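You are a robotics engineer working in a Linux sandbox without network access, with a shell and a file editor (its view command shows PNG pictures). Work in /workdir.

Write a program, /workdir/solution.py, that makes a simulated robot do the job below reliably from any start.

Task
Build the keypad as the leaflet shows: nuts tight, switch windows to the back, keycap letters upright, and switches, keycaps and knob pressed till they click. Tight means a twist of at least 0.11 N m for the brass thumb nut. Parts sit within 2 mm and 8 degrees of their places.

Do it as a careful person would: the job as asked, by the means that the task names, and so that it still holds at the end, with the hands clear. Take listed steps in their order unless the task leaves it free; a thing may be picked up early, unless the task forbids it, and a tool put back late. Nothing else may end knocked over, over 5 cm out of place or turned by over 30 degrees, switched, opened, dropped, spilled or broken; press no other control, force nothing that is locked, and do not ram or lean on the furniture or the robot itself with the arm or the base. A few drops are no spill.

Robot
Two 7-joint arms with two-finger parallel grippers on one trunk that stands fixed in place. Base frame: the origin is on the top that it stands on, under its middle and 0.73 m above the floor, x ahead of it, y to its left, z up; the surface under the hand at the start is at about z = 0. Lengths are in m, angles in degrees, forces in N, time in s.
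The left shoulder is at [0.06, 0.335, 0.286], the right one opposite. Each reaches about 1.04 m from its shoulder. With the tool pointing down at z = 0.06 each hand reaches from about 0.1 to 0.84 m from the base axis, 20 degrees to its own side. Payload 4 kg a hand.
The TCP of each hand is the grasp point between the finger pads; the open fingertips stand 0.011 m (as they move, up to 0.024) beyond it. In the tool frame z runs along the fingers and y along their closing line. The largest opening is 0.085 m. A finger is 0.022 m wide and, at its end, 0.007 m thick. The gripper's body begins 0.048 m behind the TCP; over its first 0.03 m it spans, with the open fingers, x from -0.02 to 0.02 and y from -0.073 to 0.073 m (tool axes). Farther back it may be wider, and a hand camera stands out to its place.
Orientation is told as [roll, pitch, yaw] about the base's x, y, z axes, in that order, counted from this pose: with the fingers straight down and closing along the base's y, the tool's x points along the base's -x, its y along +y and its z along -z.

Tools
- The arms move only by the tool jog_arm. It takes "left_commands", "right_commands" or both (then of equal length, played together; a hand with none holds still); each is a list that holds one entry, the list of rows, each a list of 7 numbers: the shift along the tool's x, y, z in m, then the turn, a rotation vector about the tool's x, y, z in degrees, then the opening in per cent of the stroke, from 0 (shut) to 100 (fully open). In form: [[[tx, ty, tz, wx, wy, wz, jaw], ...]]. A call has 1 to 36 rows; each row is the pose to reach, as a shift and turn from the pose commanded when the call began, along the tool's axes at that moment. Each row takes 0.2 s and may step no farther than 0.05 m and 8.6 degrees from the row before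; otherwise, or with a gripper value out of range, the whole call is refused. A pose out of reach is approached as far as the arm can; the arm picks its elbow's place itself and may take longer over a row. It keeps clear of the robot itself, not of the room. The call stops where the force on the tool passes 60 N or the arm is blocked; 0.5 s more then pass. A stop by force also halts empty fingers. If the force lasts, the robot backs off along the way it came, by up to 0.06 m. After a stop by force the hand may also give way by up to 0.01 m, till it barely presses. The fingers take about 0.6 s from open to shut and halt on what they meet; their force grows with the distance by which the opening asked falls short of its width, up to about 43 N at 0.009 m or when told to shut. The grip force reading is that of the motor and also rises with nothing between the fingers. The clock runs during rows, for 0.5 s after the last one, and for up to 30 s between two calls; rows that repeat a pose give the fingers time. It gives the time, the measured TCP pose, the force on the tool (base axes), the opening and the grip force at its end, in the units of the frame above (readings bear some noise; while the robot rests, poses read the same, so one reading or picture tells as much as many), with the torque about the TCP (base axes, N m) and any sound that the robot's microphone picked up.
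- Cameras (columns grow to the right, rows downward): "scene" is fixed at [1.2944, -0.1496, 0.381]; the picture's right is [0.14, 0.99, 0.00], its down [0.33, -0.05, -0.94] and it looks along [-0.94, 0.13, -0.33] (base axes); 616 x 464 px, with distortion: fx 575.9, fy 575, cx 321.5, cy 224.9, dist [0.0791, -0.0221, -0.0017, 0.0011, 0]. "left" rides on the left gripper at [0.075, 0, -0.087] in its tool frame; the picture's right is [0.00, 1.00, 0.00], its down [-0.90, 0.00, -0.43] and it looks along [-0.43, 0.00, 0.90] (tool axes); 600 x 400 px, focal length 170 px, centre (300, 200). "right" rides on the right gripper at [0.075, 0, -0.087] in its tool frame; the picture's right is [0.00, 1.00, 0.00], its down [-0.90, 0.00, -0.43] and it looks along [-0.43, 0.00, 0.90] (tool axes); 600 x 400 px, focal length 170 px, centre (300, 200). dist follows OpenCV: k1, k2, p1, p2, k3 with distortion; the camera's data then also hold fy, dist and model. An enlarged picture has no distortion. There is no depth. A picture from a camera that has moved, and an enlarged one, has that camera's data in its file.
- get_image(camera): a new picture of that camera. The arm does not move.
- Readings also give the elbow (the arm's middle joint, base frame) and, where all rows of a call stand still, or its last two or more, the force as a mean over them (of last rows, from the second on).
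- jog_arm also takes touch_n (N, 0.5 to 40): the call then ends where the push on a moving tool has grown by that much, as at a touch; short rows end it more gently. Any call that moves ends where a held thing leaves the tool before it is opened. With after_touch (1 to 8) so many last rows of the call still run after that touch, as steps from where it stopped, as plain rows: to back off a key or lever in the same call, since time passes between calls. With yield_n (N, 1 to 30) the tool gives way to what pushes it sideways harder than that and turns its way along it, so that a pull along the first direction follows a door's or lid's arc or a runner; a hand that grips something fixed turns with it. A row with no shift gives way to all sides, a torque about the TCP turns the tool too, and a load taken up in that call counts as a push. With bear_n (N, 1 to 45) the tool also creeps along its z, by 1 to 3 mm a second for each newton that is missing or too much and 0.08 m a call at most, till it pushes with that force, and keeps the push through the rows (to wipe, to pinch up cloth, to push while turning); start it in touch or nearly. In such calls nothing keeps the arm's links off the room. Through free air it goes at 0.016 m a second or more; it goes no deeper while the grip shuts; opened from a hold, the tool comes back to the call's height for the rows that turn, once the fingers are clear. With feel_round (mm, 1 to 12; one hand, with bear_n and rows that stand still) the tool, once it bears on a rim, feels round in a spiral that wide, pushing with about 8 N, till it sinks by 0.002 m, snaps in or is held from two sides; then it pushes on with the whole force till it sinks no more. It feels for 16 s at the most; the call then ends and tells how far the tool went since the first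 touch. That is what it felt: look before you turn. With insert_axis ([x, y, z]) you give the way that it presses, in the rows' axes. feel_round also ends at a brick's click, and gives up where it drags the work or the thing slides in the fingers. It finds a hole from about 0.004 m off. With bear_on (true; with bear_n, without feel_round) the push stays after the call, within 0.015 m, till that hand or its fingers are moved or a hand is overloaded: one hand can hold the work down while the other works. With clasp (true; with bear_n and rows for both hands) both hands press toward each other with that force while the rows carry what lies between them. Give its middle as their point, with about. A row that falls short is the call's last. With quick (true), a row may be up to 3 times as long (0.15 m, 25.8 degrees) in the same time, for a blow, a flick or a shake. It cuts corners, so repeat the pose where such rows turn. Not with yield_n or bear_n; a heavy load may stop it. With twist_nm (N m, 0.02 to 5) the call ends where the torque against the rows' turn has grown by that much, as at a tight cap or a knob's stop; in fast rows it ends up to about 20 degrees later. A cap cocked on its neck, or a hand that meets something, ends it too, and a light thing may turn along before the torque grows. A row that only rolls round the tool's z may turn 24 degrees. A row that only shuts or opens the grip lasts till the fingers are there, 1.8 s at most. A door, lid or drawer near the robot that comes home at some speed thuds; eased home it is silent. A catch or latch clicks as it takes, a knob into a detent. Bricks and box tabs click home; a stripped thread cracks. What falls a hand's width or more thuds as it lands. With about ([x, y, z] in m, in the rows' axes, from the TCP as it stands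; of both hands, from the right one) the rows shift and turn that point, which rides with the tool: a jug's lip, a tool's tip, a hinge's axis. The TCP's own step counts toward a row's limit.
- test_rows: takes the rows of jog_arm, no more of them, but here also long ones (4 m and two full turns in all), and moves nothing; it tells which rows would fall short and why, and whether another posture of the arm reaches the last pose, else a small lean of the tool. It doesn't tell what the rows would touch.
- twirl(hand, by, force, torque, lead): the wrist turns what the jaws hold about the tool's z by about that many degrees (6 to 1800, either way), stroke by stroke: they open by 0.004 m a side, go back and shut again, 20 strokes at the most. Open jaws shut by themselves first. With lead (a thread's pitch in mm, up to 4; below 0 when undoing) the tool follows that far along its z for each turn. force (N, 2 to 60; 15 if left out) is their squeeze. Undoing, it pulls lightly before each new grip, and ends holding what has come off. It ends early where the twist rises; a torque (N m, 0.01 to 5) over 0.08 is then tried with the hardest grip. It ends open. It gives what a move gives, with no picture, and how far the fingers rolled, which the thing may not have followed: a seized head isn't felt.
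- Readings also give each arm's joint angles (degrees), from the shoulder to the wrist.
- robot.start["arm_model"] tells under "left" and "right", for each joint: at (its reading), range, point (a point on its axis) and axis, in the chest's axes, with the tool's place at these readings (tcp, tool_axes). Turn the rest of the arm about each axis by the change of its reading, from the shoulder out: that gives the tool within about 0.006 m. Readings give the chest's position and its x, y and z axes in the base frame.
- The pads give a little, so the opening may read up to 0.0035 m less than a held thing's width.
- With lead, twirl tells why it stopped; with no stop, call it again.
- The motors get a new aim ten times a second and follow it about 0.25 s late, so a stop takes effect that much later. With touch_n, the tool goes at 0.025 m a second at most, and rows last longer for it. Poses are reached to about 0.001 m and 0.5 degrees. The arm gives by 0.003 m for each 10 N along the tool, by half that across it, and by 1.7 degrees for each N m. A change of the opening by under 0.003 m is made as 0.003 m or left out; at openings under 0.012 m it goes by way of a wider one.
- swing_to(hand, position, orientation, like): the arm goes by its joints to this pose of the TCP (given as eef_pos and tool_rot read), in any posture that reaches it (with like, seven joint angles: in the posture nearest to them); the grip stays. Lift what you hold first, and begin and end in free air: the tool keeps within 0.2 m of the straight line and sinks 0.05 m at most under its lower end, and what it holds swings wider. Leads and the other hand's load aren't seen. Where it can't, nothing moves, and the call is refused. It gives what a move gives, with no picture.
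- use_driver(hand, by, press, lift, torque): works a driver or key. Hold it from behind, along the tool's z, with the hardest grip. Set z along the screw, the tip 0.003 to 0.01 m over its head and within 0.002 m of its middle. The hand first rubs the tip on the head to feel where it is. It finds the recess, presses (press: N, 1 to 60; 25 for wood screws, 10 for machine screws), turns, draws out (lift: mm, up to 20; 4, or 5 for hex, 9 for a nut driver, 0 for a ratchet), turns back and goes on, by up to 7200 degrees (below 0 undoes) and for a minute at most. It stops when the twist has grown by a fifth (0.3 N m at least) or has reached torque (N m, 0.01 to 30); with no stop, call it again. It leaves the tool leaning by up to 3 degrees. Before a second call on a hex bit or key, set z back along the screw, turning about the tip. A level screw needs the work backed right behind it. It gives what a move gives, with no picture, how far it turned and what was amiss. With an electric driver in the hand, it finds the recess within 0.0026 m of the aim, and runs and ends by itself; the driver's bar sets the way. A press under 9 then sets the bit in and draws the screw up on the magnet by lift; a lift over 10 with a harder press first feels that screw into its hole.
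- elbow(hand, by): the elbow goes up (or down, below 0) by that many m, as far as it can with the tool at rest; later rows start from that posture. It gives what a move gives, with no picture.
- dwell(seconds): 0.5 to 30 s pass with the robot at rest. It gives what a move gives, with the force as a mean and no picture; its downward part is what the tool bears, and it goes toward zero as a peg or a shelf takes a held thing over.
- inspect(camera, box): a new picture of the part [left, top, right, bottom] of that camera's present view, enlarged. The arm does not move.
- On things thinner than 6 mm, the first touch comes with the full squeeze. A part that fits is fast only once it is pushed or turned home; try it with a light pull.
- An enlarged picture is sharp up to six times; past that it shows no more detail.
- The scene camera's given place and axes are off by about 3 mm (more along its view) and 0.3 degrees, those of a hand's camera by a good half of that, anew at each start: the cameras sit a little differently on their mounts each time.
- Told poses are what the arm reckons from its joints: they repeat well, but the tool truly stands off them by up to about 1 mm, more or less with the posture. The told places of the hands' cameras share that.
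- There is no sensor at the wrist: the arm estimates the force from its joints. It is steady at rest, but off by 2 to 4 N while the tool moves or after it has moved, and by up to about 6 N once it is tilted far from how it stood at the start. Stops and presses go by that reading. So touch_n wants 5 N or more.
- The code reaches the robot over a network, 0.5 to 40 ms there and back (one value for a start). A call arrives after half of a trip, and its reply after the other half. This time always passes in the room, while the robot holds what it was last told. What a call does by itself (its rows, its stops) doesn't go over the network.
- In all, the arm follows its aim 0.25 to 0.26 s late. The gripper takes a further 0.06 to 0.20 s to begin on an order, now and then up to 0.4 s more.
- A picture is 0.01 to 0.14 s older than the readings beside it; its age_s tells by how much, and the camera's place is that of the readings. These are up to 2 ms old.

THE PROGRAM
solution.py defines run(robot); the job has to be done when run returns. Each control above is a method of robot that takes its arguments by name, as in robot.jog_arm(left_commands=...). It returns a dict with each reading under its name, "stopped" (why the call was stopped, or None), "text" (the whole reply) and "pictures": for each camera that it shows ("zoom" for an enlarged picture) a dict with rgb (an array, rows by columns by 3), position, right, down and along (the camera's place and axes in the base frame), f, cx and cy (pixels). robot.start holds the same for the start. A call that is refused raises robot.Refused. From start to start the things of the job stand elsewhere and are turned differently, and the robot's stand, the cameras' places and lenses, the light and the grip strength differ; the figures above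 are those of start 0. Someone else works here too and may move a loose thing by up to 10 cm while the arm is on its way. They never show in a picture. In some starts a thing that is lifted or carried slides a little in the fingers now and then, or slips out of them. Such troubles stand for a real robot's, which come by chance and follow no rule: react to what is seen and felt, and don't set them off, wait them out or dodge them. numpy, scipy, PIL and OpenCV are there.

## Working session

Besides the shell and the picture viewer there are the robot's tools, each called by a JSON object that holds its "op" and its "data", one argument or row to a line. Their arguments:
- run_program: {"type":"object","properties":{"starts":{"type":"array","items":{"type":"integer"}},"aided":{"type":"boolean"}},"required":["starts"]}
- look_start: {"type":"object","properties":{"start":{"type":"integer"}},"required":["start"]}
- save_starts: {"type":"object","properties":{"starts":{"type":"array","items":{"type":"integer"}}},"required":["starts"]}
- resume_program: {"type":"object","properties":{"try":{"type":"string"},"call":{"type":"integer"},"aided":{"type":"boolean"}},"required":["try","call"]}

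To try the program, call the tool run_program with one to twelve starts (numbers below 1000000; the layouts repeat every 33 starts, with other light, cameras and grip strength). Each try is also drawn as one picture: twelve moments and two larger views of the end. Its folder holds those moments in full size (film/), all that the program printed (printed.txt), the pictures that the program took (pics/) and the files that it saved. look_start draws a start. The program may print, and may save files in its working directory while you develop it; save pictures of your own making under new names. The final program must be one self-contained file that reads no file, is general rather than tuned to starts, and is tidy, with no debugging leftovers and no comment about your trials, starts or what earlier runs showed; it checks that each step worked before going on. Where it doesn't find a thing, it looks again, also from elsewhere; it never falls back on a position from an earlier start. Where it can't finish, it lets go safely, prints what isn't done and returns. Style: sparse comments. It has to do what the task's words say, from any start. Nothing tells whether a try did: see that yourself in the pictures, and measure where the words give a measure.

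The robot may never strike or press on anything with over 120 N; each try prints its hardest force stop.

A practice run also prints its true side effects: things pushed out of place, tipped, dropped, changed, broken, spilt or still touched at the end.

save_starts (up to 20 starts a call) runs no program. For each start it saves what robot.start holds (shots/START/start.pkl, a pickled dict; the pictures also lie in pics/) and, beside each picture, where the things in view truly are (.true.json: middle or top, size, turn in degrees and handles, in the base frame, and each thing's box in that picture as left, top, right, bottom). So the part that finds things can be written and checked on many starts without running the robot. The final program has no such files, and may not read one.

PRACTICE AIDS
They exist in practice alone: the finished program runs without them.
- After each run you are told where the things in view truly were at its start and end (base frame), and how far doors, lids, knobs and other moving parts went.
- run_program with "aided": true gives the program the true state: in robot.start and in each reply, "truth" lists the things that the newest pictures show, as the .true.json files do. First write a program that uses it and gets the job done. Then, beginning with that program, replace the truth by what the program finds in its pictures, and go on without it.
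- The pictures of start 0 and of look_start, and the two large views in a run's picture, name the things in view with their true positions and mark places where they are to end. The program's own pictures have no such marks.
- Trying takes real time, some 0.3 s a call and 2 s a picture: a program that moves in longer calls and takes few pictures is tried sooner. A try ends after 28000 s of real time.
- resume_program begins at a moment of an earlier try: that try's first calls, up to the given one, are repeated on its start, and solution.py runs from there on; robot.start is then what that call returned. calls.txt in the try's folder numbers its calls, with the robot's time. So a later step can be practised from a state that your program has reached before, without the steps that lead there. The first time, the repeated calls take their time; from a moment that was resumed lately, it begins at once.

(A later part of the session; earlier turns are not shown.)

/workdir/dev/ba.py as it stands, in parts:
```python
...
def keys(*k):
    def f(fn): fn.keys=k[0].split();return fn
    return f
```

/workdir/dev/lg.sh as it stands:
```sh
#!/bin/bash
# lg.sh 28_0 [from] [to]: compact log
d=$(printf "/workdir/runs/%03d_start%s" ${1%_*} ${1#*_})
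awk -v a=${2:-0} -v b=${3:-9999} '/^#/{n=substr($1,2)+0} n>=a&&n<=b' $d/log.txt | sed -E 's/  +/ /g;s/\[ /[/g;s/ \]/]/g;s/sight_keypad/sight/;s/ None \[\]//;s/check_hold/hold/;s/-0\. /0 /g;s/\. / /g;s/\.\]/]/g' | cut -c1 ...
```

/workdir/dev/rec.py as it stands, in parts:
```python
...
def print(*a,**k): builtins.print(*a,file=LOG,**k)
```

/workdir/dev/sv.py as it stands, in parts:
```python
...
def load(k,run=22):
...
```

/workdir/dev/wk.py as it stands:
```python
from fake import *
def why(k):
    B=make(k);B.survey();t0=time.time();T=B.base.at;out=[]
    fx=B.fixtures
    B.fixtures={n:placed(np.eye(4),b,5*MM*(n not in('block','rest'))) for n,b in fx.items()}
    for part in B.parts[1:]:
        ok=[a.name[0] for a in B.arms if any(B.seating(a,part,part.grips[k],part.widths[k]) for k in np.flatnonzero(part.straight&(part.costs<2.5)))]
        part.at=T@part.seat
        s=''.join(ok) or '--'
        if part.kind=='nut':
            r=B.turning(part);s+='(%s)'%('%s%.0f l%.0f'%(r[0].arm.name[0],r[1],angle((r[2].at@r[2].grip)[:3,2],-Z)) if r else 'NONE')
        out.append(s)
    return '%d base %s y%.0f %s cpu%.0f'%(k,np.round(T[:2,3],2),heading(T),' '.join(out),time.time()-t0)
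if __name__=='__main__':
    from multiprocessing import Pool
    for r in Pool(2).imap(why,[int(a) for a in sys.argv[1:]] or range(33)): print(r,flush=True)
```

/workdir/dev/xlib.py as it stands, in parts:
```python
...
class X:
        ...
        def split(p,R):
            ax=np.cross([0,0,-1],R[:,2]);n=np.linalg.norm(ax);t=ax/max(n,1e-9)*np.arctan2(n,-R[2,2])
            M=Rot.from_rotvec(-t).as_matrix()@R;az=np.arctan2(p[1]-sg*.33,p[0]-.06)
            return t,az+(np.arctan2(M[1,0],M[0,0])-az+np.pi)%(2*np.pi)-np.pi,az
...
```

```bash
cd /workdir/dev; sed -i 's/        if i-1 in R.files: print(i,os.path.basename(R.files\[i-1\]),k\[.camera.\]\[0\],end=. | .);continue/        if name=="inspect": print(i,os.path.basename(R.files.get(i-1,"pic")),k["camera"][0],end=" | ");continue/' rp.py; python3 rp.py 29_0 414 424; echo; bash lg.sh 29_28 270 332; python3 rp.py 29_28 322 334
```

```text
pictures 205 files 0
414 jog_a r 573.4 [-0.2, -0.1, 20.0, 0.0, 0.0] -> [443.1 -24.9  77.6] F [-1.3, 0.9, 1.3] T -0.07 w17.7
415 pic r | 416 jog_a r 576.7 [1.2, -0.2, 25.9, -0.0, 0.0] touch_n=15 -> [444.7 -24.6  54.2] F [-3.3, 0.9, 4.1] T 0.03 w17.7
417 jog_a r 577.7 [0.3, -0.0, 3.5, 0.0, 0.0] -> [444.9 -24.8  53.6] F [-4.8, -0.3, 9.9] T 0.05 w17.7
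418 jog_a r 578.6 [0.3, -0.0, 3.5, 0.0, 0.0] -> [445.  -24.8  53.2] F [-6.5, -1.8, 16.0] T 0.07 w17.7
419 jog_a r 579.5 [0.3, -0.0, 3.5, 0.0, 0.0] -> [445.2 -24.6  53. ] F [-8.3, -3.4, 23.4] T 0.08 w17.7
420 jog_a r 580.5 [0.3, -0.0, 3.5, 0.0, 0.0] -> [445.3 -24.6  52.7] F [-9.5, -4.6, 29.2] T 0.09 w17.7
421 jog_a r 581.4 [0.3, -0.0, 3.5, 0.0, 0.0] -> [445.1 -24.5  52. ] F [-11.0, -6.4, 35.3] T 0.06 w17.7 heard: snap
422 jog_a r 583.1 [-1.4, 0.0, -17.6, 0.0, 0.0] -> [444.8 -24.5  52.5] F [-2.7, 1.1, 1.3] T 0.01 w17.7 heard: pop
423 jog_a r 584.5 [0.0, 0.0, 0.0, 0.0, 19.5] -> [444.9 -24.7  51.7] F [-3.0, 0.4, 2.4] T 0.02 w19.7
424 jog_a r 586.5 [-0.0, -0.0, -50.0, 0.0, 19.5] -> [449.2 -25.9 102.3] F [-1.4, -0.4, 0.2] T -0.08 w19.7

#271 t370/704 sight [374.4 135.5 -0.2] y-108 t0 ag0.89 d[-0.3 -0.4 -0] r[0 0 -0] 
#273 t371/707 hold w17.3 ag0.89 d[-0.8 0 0.2] r[0.4 13 0.2] 
green keycap: row 1 steps farther than a row can; nothing moved
#276 t374/713 hold w17.3 ag0.87 d[0.1 0 0.1] r[0 -0.7 0] 
#279 t380/721 put_aside 
#281 t381/723 identify green keycap [423.9 -0.2 -0] y-160 t0 
#281 t381/723 plan green keycap l c1.0 lean0 pitch0 tip[0 0 1] 
#284 t383/726 review green keycap [423.9 -0.1 -0] y-160 t0 ag0.99 
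#288 t389/735 hold w17.6 ag0.76 d[0.1 0.1 0.1] r[0 2.6 0.1] 
#291 t392/742 sight [374.3 135.8 -0.3] y-108 t0 ag0.91 d[-0.1 0.3 -0.1] r[0 0 -0] 
#293 t393/745 hold w17.6 ag0.77 d[-0.3 -0.3 0.4] r[-0.1 0.2 0] 
#294 jog err [-0.5 -0.1 -2.7] F [-1.06 0.28 -8.66]
#296 t398/780 press True F[-3 2.6 23.6] 
#301 t402/801 sight [374.7 136 -0.2] y-108 t0 ag0.91 d[0.3 0.2 0.2] r[0 0 0] 
#301 t402/801 height green keycap 0.72 ag0.85 d[0 0 -1] r[-0.1 0.1 0.2] 
#301 t402/801 plan yellow keycap r c2.5 lean10 pitch10 tip[0.1 0 2.1] 
#305 t411/811 review yellow keycap [99.8 75.2 0] y-120 t0 ag0.99 
#309 t417/821 hold w17.6 ag0.92 d[-0.2 0.2 -0] r[0 3.3 0] 
#312 t420/829 sight [375.3 135.2 0.5] y-108 t0 ag0.84 d[0.6 -0.8 0.7] r[0 0 0] 
#314 t423/835 hold w17.6 ag0.84 d[-0.1 -0.1 0.1] r[0 0.7 -0] 
#315 jog err [-0.7 0.1 -4.1] F [-4.72 -0.34 -6.98]
#317 jog err [-0.7 0.1 -3.8] F [-2.8 0.51 -7.35]
#319 jog err [-0.6 0 -3.8] F [-4.09 -0.29 -8.37]
#323 t445/1062 sight [375.4 135.7 0.2] y-108 t0 ag0.83 d[0.1 0.5 -0.3] r[0 0 0] 
#325 t448/1068 hold w17.6 ag0.83 d[-0.2 0 -0.1] r[0 0.1 0] 
#326 jog err [-0.5 0 -4.3] F [-4.86 -1.05 -7.77]
#328 jog err [-0.7 0.1 -4.2] F [-4.13 0.22 -8.25]
#330 jog err [-0.9 0.1 -4.1] F [-4.75 0.05 -7.89]
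pictures 188 files 0
322 pic r | 323 pic r | 324 jog_a r 448.5 [5.4, -0.0, 19.6, -0.0, 0.0] -> [367.4 141.5  77.7] F [-1.0, 0.2, 0.6] T 0.31 w17.6
325 pic r | 326 jog_a r 451.4 [6.4, 0.0, 25.2, -0.0, 0.0] touch_n=15 -> [367.6 142.8  56.5] F [-1.9, -2.4, 8.7] T 0.35 w17.6
327 jog_a r 452.2 [-0.8, -0.0, -3.2, 0.0, 0.0] -> [367.5 142.8  56.5] F [-0.6, -0.2, 2.8] T 0.35 w17.6
328 jog_a r 459.9 [0.8, 0.0, 3.2, 0.0, 0.0] touch_n=15 -> [367.6 142.6  56.4] F [-0.4, -2.0, 9.0] T 0.26 w17.6
329 jog_a r 460.6 [-0.8, -0.0, -3.1, 0.0, 0.0] -> [367.6 142.6  56.5] F [0.8, -0.2, 4.0] T 0.25 w17.6
330 jog_a r 468.4 [0.8, 0.0, 3.1, 0.0, 0.0] touch_n=15 -> [367.6 142.4  56.4] F [-0.8, -2.6, 8.8] T 0.06 w17.6
331 jog_a r 469.1 [-0.8, -0.0, -3.1, 0.0, 0.0] -> [367.6 142.4  56.5] F [0.3, -0.9, 3.8] T 0.06 w17.6
332 jog_a r 470.8 [-10.3, -0.0, -41.3, 0.0, 0.0] -> [367.2 142.1  98.1] F [0.0, 0.9, -0.2] T -0.06 w17.6
333 pic r | 334 pic r | 
```

```bash
cd /workdir/dev; for r in 29_30 29_31 29_1 29_0; do echo == $r; bash lg.sh $r | grep -E "press|height|^[a-z]" | grep -v sight | awk '/press/{printf "%s %s %s %s| ", $4,$5,$6,$7; next} /height/{print $1,$2,$4,$5,$6,$7; next} {print}'; done
```

```text
== 29_30
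#84 t75/128 board -0.27 ag0.95 d[0.1
plate: the plate is not where it should be
#131 t128/222 plate 0.18 ag1.00 d[-0.1
#155 t156/283 left nut 4.36 ag0.95
#162 t173/306 left nut 4.54 ag0.88
#204 t278/805 left nut 0.21 ag0.87
#227 t306/854 right nut 4.90 ag0.91
#234 t321/877 right nut 5.18 ag0.88
#276 t434/1209 right nut -0.32 ag0.93
True F[-10.7 -12.7 35]| #306 t471/1293 green switch 0.08 ag0.90
True F[-5.8 2.9 26.3]| #333 t519/1377 yellow switch 0.09 ag0.82
True F[-6.3 -6.3 19.8]| #359 t554/1446 blue switch 0.06 ag0.92
red switch: the right arm can't make way
True F[-6 3.2 25.4]| #436 t672/1631 red switch 0.20 ag0.86
True F[-10.6 -12.7 34.7]| #465 t715/1727 purple switch 0.07 ag0.90
True F[-1.8 2.6 12]| #485 t748/1804 green keycap 0.75 ag0.85
True F[-5.7 4.3 24.6]| #506 t773/1877 yellow keycap 0.72 ag0.92
True F[-3.1 -6.3 18.4]| #528 t804/1957 blue keycap 0.16 ag0.86
True F[-1.6 1.1 10.5]| #548 t837/2026 red keycap 0.70 ag0.90
True F[-8.2 -8.5 24]| #571 t868/2118 purple keycap -0.13 ag0.88
True F[-8.9 -13.3 35.3]| #600 t907/2268 knob -0.67 ag0.87 d[0.1
== 29_31
#108 t97/173 board -0.36 ag0.83 d[0.2
#140 t130/242 plate -0.54 ag0.97 d[0.7
#162 t158/304 left nut 4.64 ag0.88
#169 t178/331 left nut 5.27 ag0.93
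left nut: the keypad is not where it was
#221 t310/959 left nut 0.23 ag0.89
#239 t343/1039 left nut 0.18 ag0.89
#272 t388/1134 right nut 5.50 ag0.86
#279 t406/1157 right nut 3.83 ag0.90
#322 t514/1703 right nut -0.61 ag0.89
True F[-2.8 -2.9 15.5]| #346 t549/1820 green switch -0.11 ag0.87
True F[-2.3 3.7 20.7]| #370 t585/1886 yellow switch 0.11 ag0.90
True F[-3.1 3.4 21.8]| #406 t634/1974 blue switch 0.17 ag0.89
True F[-3.2 -4.5 25.6]| #433 t676/2052 red switch 0.18 ag0.85
True F[-4.1 -6.9 24.4]| #456 t710/2122 purple switch 0.01 ag0.92
True F[-2.7 -3.5 18.2]| #478 t749/2203 green keycap 0.93 ag0.71
True F[-2.4 -3.8 18.8]| #498 t771/2261 yellow keycap 0.89 ag0.87
True F[-4.6 6.4 39.8]| #523 t807/2351 blue keycap 0.30 ag0.92
True F[-2.4 -2 15.3]| #544 t842/2431 red keycap 0.55 ag0.83
True F[-1 -2.1 12.5]| #565 t866/2485 purple keycap 0.75 ag0.78
knob: no hand can take the knob
True F[-2.7 -3.1 17.9]| #593 t906/2566 knob 0.15 ag0.93 d[0.2
== 29_1
board: the board does not go in
#160 t175/324 board 0.31 ag0.97 d[0
#194 t206/385 plate 0.45 ag0.75 d[-0.2
True F[-8.8 4 25.8]| #221 t247/480 green switch 0.28 ag0.90
True F[-11 4.1 33.8]| #253 t283/576 yellow switch 0.04 ag0.91
True F[-7.6 -5.6 27]| #280 t325/680 blue switch -0.11 ag0.87
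True F[-9.8 -8.9 33.9]| #306 t356/793 red switch 0.16 ag0.89
True F[-10.2 -9.9 41.2]| #333 t389/888 purple switch 0.24 ag0.89
True F[-5.2 1.1 19.3]| #355 t419/974 green keycap 0.96 ag0.90
True F[-8.4 -7 29.1]| #379 t457/1098 yellow keycap 0.18 ag0.90
True F[-5.7 -5.1 21.6]| #434 t553/1311 blue keycap 0.13 ag0.83
True F[-9.2 4.1 25.4]| #461 t602/1452 red keycap 0.96 ag0.91
True F[-7.5 -5.7 27.7]| #486 t635/1554 purple keycap 0.51 ag0.84
True F[-13.6 -9.2 38.1]| #514 t665/1744 knob -0.65 ag0.86 d[-0.1
== 29_0
#110 t108/179 board -0.18 ag0.83 d[0.3
#144 t141/241 plate -0.15 ag0.99 d[0.3
True F[-5.4 -2.1 18.9]| #167 t171/313 green switch -0.01 ag0.93
True F[-8.1 6.9 33.3]| #199 t218/433 yellow switch 0.11 ag0.92
True F[-5 4.6 20.8]| #301 t401/738 blue switch 0.30 ag0.93
True F[-10.2 -5.6 28.8]| #328 t435/835 red switch 0.28 ag0.87
True F[-8.1 -3.7 21.4]| #351 t461/902 purple switch 0.27 ag0.87
True F[-6.1 -2.1 16.4]| #375 t501/1011 green keycap 0.65 ag0.89
yellow keycap: the yellow keycap is not where it should be
True F[-11 -6.4 35.3]| #426 t586/1255 yellow keycap 1.88 ag0.90
True F[-7.4 -2.6 22.3]| #449 t617/1373 blue keycap 0.60 ag0.90
True F[-7 4.6 26.6]| #486 t671/1532 red keycap 0.68 ag0.87
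True F[-7.8 -3.3 18]| #509 t707/1636 purple keycap 0.27 ag0.86
True F[-8 -6.7 28.2]| #533 t732/1755 knob -1.41 ag0.90 d[0
```

```bash
cd /workdir/dev; python3 - <<'E'
import pickle,glob,collections
C=collections.Counter();K=collections.Counter();S=collections.Counter()
import re
for f in sorted(glob.glob('/workdir/runs/02[5-9]*/rec.pkl')):
    log=pickle.load(open(f,'rb'))[1]
    for i,(n,k,r) in enumerate(log):
        if isinstance(r,str): S['REF '+n+re.sub(r'[\d.]+','N',r)[:150]]+=1;continue
        for l in r['text'].split('\n'):
            if l.startswith('heard'): C[l,str(r.get('heard'))]+=1
            elif not l.startswith(('left','right','chest','clock')): S[n+' '+re.sub(r'-?[\d.]+','N',l)[:170]]+=1
        K.update(r.keys())
print(C);print(K)
for s,c in S.most_common(40): print(c,s)
E
grep -h LOST ../runs/02[5-9]*/log.txt | awk '{print $4,$6,$7}' | sort | uniq -c | sort -k2 | head -40
```

```text
Counter({('heard: snap', 'snap'): 57, ('heard: pop', 'pop'): 1})
Counter({'stopped': 7482, 'text': 7482, 'pictures': 7482, 'clock': 4527, 'left_eef_pos': 4527, 'left_tool_rot': 4527, 'left_contact_force': 4527, 'left_ft_torque': 4527, 'left_gripper_width': 4527, 'left_grasp_force': 4527, 'left_joint angles': 4527, 'left_elbow': 4527, 'right_eef_pos': 4527, 'right_tool_rot': 4527, 'right_contact_force': 4527, 'right_ft_torque': 4527, 'right_gripper_width': 4527, 'right_grasp_force': 4527, 'right_joint angles': 4527, 'right_elbow': 4527, 'chest position': 4527, 'chest axes': 4527, "left joints allow a turn about the tool's z of": 1769, "right joints allow a turn about the tool's z of": 1723, 'left_mean force': 1159, 'right_mean force': 1159, 'truth': 815, '3.50 times; it has an f, cx and cy of its own': 756, '2.00 times; it has an f, cx and cy of its own': 620, '3.00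 times; it has an f, cx and cy of its own': 504, '6.00 times; it has an f, cx and cy of its own': 500, '5.00 times; it has an f, cx and cy of its own': 254, '4.00 times; it has an f, cx and cy of its own': 156, '4.50 times; it has an f, cx and cy of its own': 79, '2.50 times; it has an f, cx and cy of its own': 67, 'heard': 58, 'fingers rolled': 23, 'strokes': 23, '1.80 times; it has an f, cx and cy of its own': 19, 'left hand out of reach, approached as far as the arm can': 14, 'right hand out of reach, approached as far as the arm can': 13, 'stopped in row 11 (right hand)': 4, 'stopped (right hand)': 2, 'stopped in row 12 (right hand)': 2, 'stopped in row 10 (right hand)': 2, 'stopped (left hand)': 2, 'stopped in row 6 (right hand)': 1, 'stopped in row 8 (right hand)': 1, 'stopped in row 36 (right hand)': 1, 'stopped in row 2 (left hand)': 1, 'stopped in row 9 (right hand)': 1})
2955 inspect N times; it has an f, cx and cy of its own
23 twirl fingers rolled: N
23 twirl strokes: N
14 twirl stopped: the twist at the wrist rose to the torque asked for
11 jog_arm stopped in row N (right hand): the force on the tool changed by as much as was asked; the commanded pose now lies on the row's line, as far along as the tool got
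2 swing_to stopped (right hand): the held thing left the tool; the commanded pose is now the measured one
2 swing_to stopped (left hand): the held thing left the tool; the commanded pose is now the measured one
1 jog_arm stopped in row N (right hand): the held thing left the tool; the commanded pose is now the measured one
1 jog_arm stopped in row N (left hand): the held thing left the tool; the commanded pose is now the measured one
1 REF jog_armrow N steps farther than a row can; nothing moved
      1 jog_arm z84 False
      1 swing_to z93 True
```

```bash
cd /workdir/dev; time OMP_NUM_THREADS=1 python3 - < wk.py
```

```text
0 base [ 0.44 -0.01] y-15 lr lr lr(l75 l30) lr(l75 l30) lr lr lr lr lr lr lr lr lr lr lr cpu1
1 base [0.56 0.11] y-167 lr lr l(l75 l30) lr(l73 l45) lr lr lr lr lr lr lr lr lr lr lr cpu1
2 base [ 0.62 -0.12] y164 r lr r(r75 l15) lr(l71 l30) lr lr lr lr lr r lr lr lr lr r cpu1
3 base [0.1  0.13] y-105 r r r(NONE) --(NONE) r r r -- -- r r r -- -- r cpu2
4 base [ 0.21 -0.01] y-115 lr lr lr(NONE) lr(l75 l45) lr lr lr lr lr lr lr lr lr lr lr cpu2
5 base [ 0.21 -0.16] y16 l lr l(l75 l30) lr(NONE) l l l l lr l l l l lr l cpu2
6 base [0.24 0.15] y165 lr lr lr(NONE) r(NONE) lr lr r lr r lr lr r lr r lr cpu2
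7 base [ 0.49 -0.06] y4 lr lr lr(l75 l15) lr(l75 l15) lr lr lr lr lr lr lr lr lr lr lr cpu0
8 base [0.68 0.18] y-36 l l l(l71 l15) l(NONE) l l l l l l l l l l l cpu2
9 base [0.17 0.14] y92 lr lr lr(l75 l45) r(NONE) r r r r r r r r r r lr cpu2
10 base [0.14 0.15] y26 -- r r(r75 l15) r(r75 l30) r r r r r r r r r r r cpu2
11 base [ 0.48 -0.1 ] y-82 lr lr lr(l71 l15) lr(r75 l15) lr lr lr lr lr lr lr lr lr lr lr cpu1
12 base [0.34 0.08] y9 lr lr lr(l75 l15) lr(l75 l15) lr lr lr lr lr lr lr lr lr lr lr cpu0
13 base [0.26 0.08] y-125 lr lr lr(l75 l15) lr(l75 l30) lr lr lr lr lr lr lr lr lr lr lr cpu1
14 base [0.46 0.02] y-176 lr lr lr(l75 l15) lr(l75 l30) lr lr lr lr lr lr lr lr lr lr lr cpu1
15 base [ 0.29 -0.11] y0 lr lr lr(l75 l15) lr(l75 l15) lr lr lr lr lr lr lr lr lr lr lr cpu0
16 base [ 0.6  -0.02] y-120 lr lr lr(r75 l30) lr(r75 l30) lr lr lr lr lr lr lr lr lr lr lr cpu1
17 base [0.32 0.11] y-25 lr lr lr(l75 l30) lr(r75 l30) lr lr lr lr lr lr lr lr lr lr lr cpu2
18 base [0.43 0.08] y-102 lr lr lr(r75 l30) lr(r75 l30) lr lr lr lr lr lr lr lr lr lr lr cpu1
19 base [0.51 0.01] y-179 lr lr lr(l75 l30) lr(l72 l30) lr lr lr lr lr lr lr lr lr lr lr cpu1
20 base [0.3  0.24] y-44 r lr r(NONE) lr(r75 l45) r lr lr lr lr r lr lr lr lr r cpu2
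21 base [ 0.26 -0.14] y-9 lr lr l(l75 l15) lr(l75 l15) lr lr lr lr lr lr lr lr lr lr lr cpu1
22 base [0.61 0.01] y-179 lr lr lr(l75 l45) lr(NONE) lr lr lr lr lr lr lr lr lr lr lr cpu1
23 base [ 0.78 -0.2 ] y158 -- r --(NONE) r(NONE) -- r r r r -- -- r r r -- cpu2
24 base [ 0.1  -0.04] y-91 -- -- --(NONE) l(NONE) -- -- -- -- -- -- -- -- -- -- -- cpu5
25 base [0.23 0.27] y-151 r r r(NONE) r(r70 l45) r r r r r r r r r r r cpu2
26 base [ 0.23 -0.01] y-34 lr lr lr(l75 l45) lr(r75 l15) lr lr lr lr lr lr lr lr lr lr lr cpu1
27 base [ 0.36 -0.24] y-146 lr lr lr(r75 l15) l(NONE) lr lr lr lr lr lr lr lr lr lr lr cpu1
28 base [0.38 0.14] y-108 lr lr lr(l73 l15) lr(r75 l30) lr lr lr lr lr lr lr lr lr lr lr cpu1
29 base [0.6  0.01] y-97 lr lr lr(l73 l15) lr(r72 l15) lr lr lr lr lr lr lr lr lr lr lr cpu1
30 base [0.43 0.15] y-8 lr lr lr(l75 l30) lr(l75 l15) lr lr lr lr lr lr lr lr lr lr lr cpu1
31 base [ 0.36 -0.04] y-170 lr lr lr(l75 l15) lr(l75 l15) lr lr lr lr lr lr lr lr lr lr lr cpu0
32 base [0.21 0.09] y120 lr lr lr(r73 l30) r(NONE) lr lr lr lr r lr lr lr lr r lr cpu2
real	0m39.841s
user	1m17.059s
sys	0m0.307s
```

```bash
cd /workdir/dev; bash lg.sh 29_1 50 162; echo; bash lg.sh 29_30 360 432; echo; bash lg.sh 29_31 565 580;  bash lg.sh 29_30 85 110
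```

```text
#53 t39/65 locate base [562.4 107.8 0.1] y-167 t0 
#53 t39/67 workable True [562.4 107.8 0.1] y-167 t0 
#58 t45/75 locate board [697.5 148.4 -0] y91 t0 
#58 t45/75 plan board l c1.0 lean0 pitch0 tip[-46 0 2.6] 
#63 t50/81 review board [697.5 148.2 0] y91 t0 ag0.96 
#69 t55/90 hold w12.2 ag0.90 d[-0.1 0.2 0.1] r[0 -0.2 0.1] 
#76 t64/106 sight [563.1 108.3 0] y-167 t0 ag0.97 d[0.7 0.5 -0] r[0 0 -0.1] 
#80 t66/110 hold w12.2 ag0.91 d[0 -0.2 0.1] r[0.1 0 -0.2] 
#81 jog err [0.4 0.2 -6.2] F [-3.7 -1.83 -12.3]
#83 jog err [0.3 0 -6] F [-3.43 -2.49 -11.01]
#85 jog err [0 0.1 -6] F [-2.72 -2.94 -11.61]
#93 t92/159 sight [562.3 108 -0] y-167 t0 ag0.93 d[-0.8 -0.3 -0.1] r[0 0 0.3] 
#97 t93/163 hold w12.2 ag0.83 d[0.2 0 0] r[0 -1.1 -0] 
#98 jog err [0.4 0.2 -5.9] F [-4.66 -3.83 -11.5]
#100 jog err [0.7 0.1 -5.5] F [-2.88 -1.66 -8.85]
#102 jog err [0.2 0.5 -5.5] F [-1.11 0.25 -8.22]
#110 t119/216 sight [561.6 106.7 -0.2] y-166 t0 ag0.98 d[-0.7 -1.3 -0.2] r[0 0 0.8] 
#114 t121/220 hold w12.2 ag0.78 d[-0.1 0 -0.1] r[0.1 -0.5 0] 
#115 jog err [0.3 0 -4.9] F [-2.44 -0.22 -9.48]
#117 jog err [0.6 0.5 -5] F [-3.22 -2.35 -8.99]
#119 jog err [0.3 0.5 -4.9] F [-3.03 -1.68 -9.39]
board: the board does not go in
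#125 t145/271 hold w12.2 ag0.87 d[-0.2 0.1 -0.1] r[0.1 -0.6 0.1] 
#128 t152/280 put_aside 
#132 t153/284 locate board [530.6 270.3 -0] y-160 t0 
#132 t153/284 plan board l c0.6 lean0 pitch0 tip[-46 0 2.6] 
#137 t156/289 review board [530.1 270.4 0] y-160 t0 ag0.94 
#143 t162/299 hold w12.2 ag0.93 d[0.5 -0.2 0.2] r[0.1 0.1 -0.3] 
#150 t167/308 sight [561 106.3 -0.3] y-166 t0 ag0.99 d[-0.6 -0.4 -0.1] r[0 0 0] 
#154 t168/312 hold w12.2 ag0.93 d[0 0.1 -0] r[0 0.2 0.2] 
#155 jog err [0.4 0 -2.7] F [-1.27 -0.3 -4.3]
#160 t175/324 sight [561.5 106.3 -0.2] y-166 t0 ag0.97 d[0.5 0 0.1] r[0 0 0.1] 
#160 t175/324 height board 0.31 ag0.97 d[0 0.1 0.3] r[0.1 -0.1 -0.2] 

#362 t561/1454 identify red keycap [239.2 -116.1 -0] y-173 t0 
#396 t602/1512 survey 4 spots 
#400 t617/1532 identify red switch [75.7 -51.3 -0] y-68 t0 
#400 t617/1532 plan red switch l c2.3 lean20 pitch20 tip[1.7 0 5.7] 
#404 t630/1548 review red switch [76.3 -51.8 -0] y-69 t0 ag0.83 
#408 t636/1557 hold w15.6 ag0.94 d[-0.6 0.2 0.7] r[0.2 0.2 -0.3] 
#410 t638/1562 hold w15.6 ag0.96 d[-0.5 -0.2 0] r[0 0.2 -0.1] 
#413 t645/1571 put_aside 
#415 t647/1575 identify red switch [441.8 -0.6 0.3] y-57 t30 
#415 t647/1576 plan red switch l c1.5 lean30 pitch0 tip[0 2.5 8.8] 
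#418 t652/1581 review red switch [440.6 -1 0.3] y-58 t30 ag0.77 
#422 t657/1589 hold w13.6 ag0.93 d[-0.7 0 0.6] r[0 -0.6 0.1] 
#425 t660/1596 sight [442.5 146.8 -0.1] y-13 t0 ag0.90 d[-0.5 -0.3 -0.3] r[0 0 0.1] 
#427 t662/1599 hold w13.6 ag0.86 d[0 -0.2 0.5] r[-0.1 0.1 0] 
#428 jog err [-0.1 -0.1 -1.6] F [-0.1 1.07 -5.5]
#431 t668/1619 press True F[-6 3.2 25.4] 

#565 t866/2485 sight [281.4 33.7 0.9] y131 t0 ag0.89 d[0 0 0.2] r[0 0 0] 
#565 t866/2485 height purple keycap 0.75 ag0.78 d[-0.1 0 0.7] r[-0.1 -0.2 0.1] 
#567 t871/2490 identify knob [291.4 316.5 -8.4] y-110 t12 
#567 t871/2491 plan knob 
knob: no hand can take the knob
#569 t875/2497 identify knob [288.4 314.2 -3.6] y0 t13 
#569 t875/2497 plan knob r c2.4 lean13 pitch0 tip[0 0 7] 
#573 t880/2503 review knob [292.9 315.4 -0] y0 t0 ag0.82 
#573 t880/2503 plan knob r c0.7 lean0 pitch0 tip[0 0 2] 
#576 t883/2507 review knob [293.3 315.5 -0] y1 t0 ag0.81 
#580 t889/2516 hold w20.3 ag0.87 d[-0.4 -0.1 0.1] r[0 0.4 0] 
#88 t79/135 locate plate [788.2 -98.9 16] y-179 t0 
#88 t79/135 plan plate r c4.3 lean0 pitch0 tip[60 0 2.3] 
#93 t84/142 review plate [788 -98.8 16] y-179 t0 ag1.00 
#96 LOST in jog_arm w0.0 z84 False
plate: the plate is not where it should be
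#102 t94/160 locate plate [781.2 -96.8 16] y-179 t0 
#102 t94/160 plan plate r c4.0 lean0 pitch0 tip[45 0 2.3] 
#107 t99/167 review plate [781.2 -97.1 16.1] y-179 t0 ag1.00 
```

```bash
cd /workdir/dev; python3 rp.py 29_1 76 86; python3 mont.py 1 1500 ../runs/029_start1/o76.jpg ../runs/029_start1/o97.jpg; cat mont.py; ls ../runs/029_start1 | head -100 | tr '\n' ' '
```

```text
pictures 202 files 0
76 pic l | 77 jog_a l 65.7 [0.7, 44.7, 20.1, 0.1, 0.0] -> [607.2 118.6  66. ] F [-0.5, 0.7, -0.5] T 0.05 w12.2
78 pic l | 79 pic l | 80 pic l | 81 jog_a l 68.8 [-0.0, 0.3, 27.4, 0.2, 0.0] touch_n=15 -> [608.1 118.   45.1] F [-4.0, 1.0, 12.3] T -0.2 w12.2
82 jog_a l 69.9 [0.0, 0.0, -20.5, 0.0, 0.0] -> [607.7 118.7  59. ] F [0.3, 0.5, -0.2] T -0.15 w12.2
83 jog_a l 77.6 [-0.0, -0.0, 20.5, 0.0, 0.0] touch_n=15 -> [607.9 118.1  44.9] F [-3.9, 1.7, 11.0] T 0.03 w12.2
84 jog_a l 78.8 [0.0, 0.0, -20.5, 0.0, 0.0] -> [607.3 118.4  59.4] F [-0.5, 0.5, 0.6] T -0.1 w12.2
85 jog_a l 86.5 [-0.0, -0.0, 20.5, 0.0, 0.0] touch_n=15 -> [607.7 118.   44.9] F [-3.3, 2.3, 11.6] T 0.05 w12.2
86 jog_a l 87.6 [0.0, 0.0, -20.5, 0.0, 0.0] -> [607.3 118.   59.8] F [0.0, -0.7, -0.2] T -0.04 w12.2
import sys,cv2,numpy as np
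def mont(ims,out='/tmp/m.png',cols=3,size=None,labels=None):
    ims=[cv2.imread(i) if isinstance(i,str) else i for i in ims]
    if size: ims=[cv2.resize(i,None,fx=size/max(i.shape[:2]),fy=size/max(i.shape[:2]),interpolation=cv2.INTER_AREA) for i in ims]
    h=max(i.shape[0] for i in ims);w=max(i.shape[1] for i in ims)
    cols=min(cols,len(ims))
    M=np.zeros((h*((len(ims)+cols-1)//cols),w*cols,3),np.uint8)
    for k,i in enumerate(ims):
        if i.ndim==2: i=cv2.cvtColor(i,cv2.COLOR_GRAY2BGR)
        M[k//cols*h:k//cols*h+i.shape[0],k%cols*w:k%cols*w+i.shape[1]]=i
        if labels:
            cv2.putText(M,labels[k],(k%cols*w+3,k//cols*h+14),0,.45,(0,0,0),3);cv2.putText(M,labels[k],(k%cols*w+3,k//cols*h+14),0,.45,(0,255,255),1)
    cv2.imwrite(out,M)
if __name__=='__main__':
    f=sys.argv[3:]
    mont(f,cols=int(sys.argv[1]),size=int(sys.argv[2]) or None,labels=[x.split('/')[-1][:-4] for x in f])
calls.txt film.png log.txt o110.jpg o114.jpg o125.jpg o132.jpg o137.jpg o143.jpg o150.jpg o154.jpg o160.jpg o160h.jpg o165.jpg o171.jpg o177.jpg o184.jpg o188.jpg o194.jpg o194h.jpg o196.jpg o199.jpg o202.jpg o206.jpg o209.jpg o211.jpg o221.jpg o221h.jpg o223.jpg o225.jpg o227.jpg o230.jpg o233.jpg o237.jpg o240.jpg o242.jpg o253.jpg o253h.jpg o255.jpg o258.jpg o261.jpg o265.jpg o268.jpg o270.jpg o280.jpg o280h.jpg o282.jpg o285.jpg o289.jpg o292.jpg o294.jpg o306.jpg o306h.jpg o308.jpg o311.jpg o315.jpg o318.jpg o320.jpg o333.jpg o333h.jpg o337.jpg o341.jpg o344.jpg o346.jpg o355.jpg o355h.jpg o358.jpg o362.jpg o366.jpg o368.jpg o379.jpg o379h.jpg o383.jpg o387.jpg o390.jpg o396.jpg o399.jpg o403.jpg o406.jpg o412.jpg o416.jpg o420.jpg o423.jpg o425.jpg o434.jpg o434h.jpg o437.jpg o441.jpg o445.jpg o449.jpg o451.jpg o461.jpg o461h.jpg o463.jpg o467.jpg o471.jpg o474.jpg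 o476.jpg o486.jpg o486h.jpg 
```

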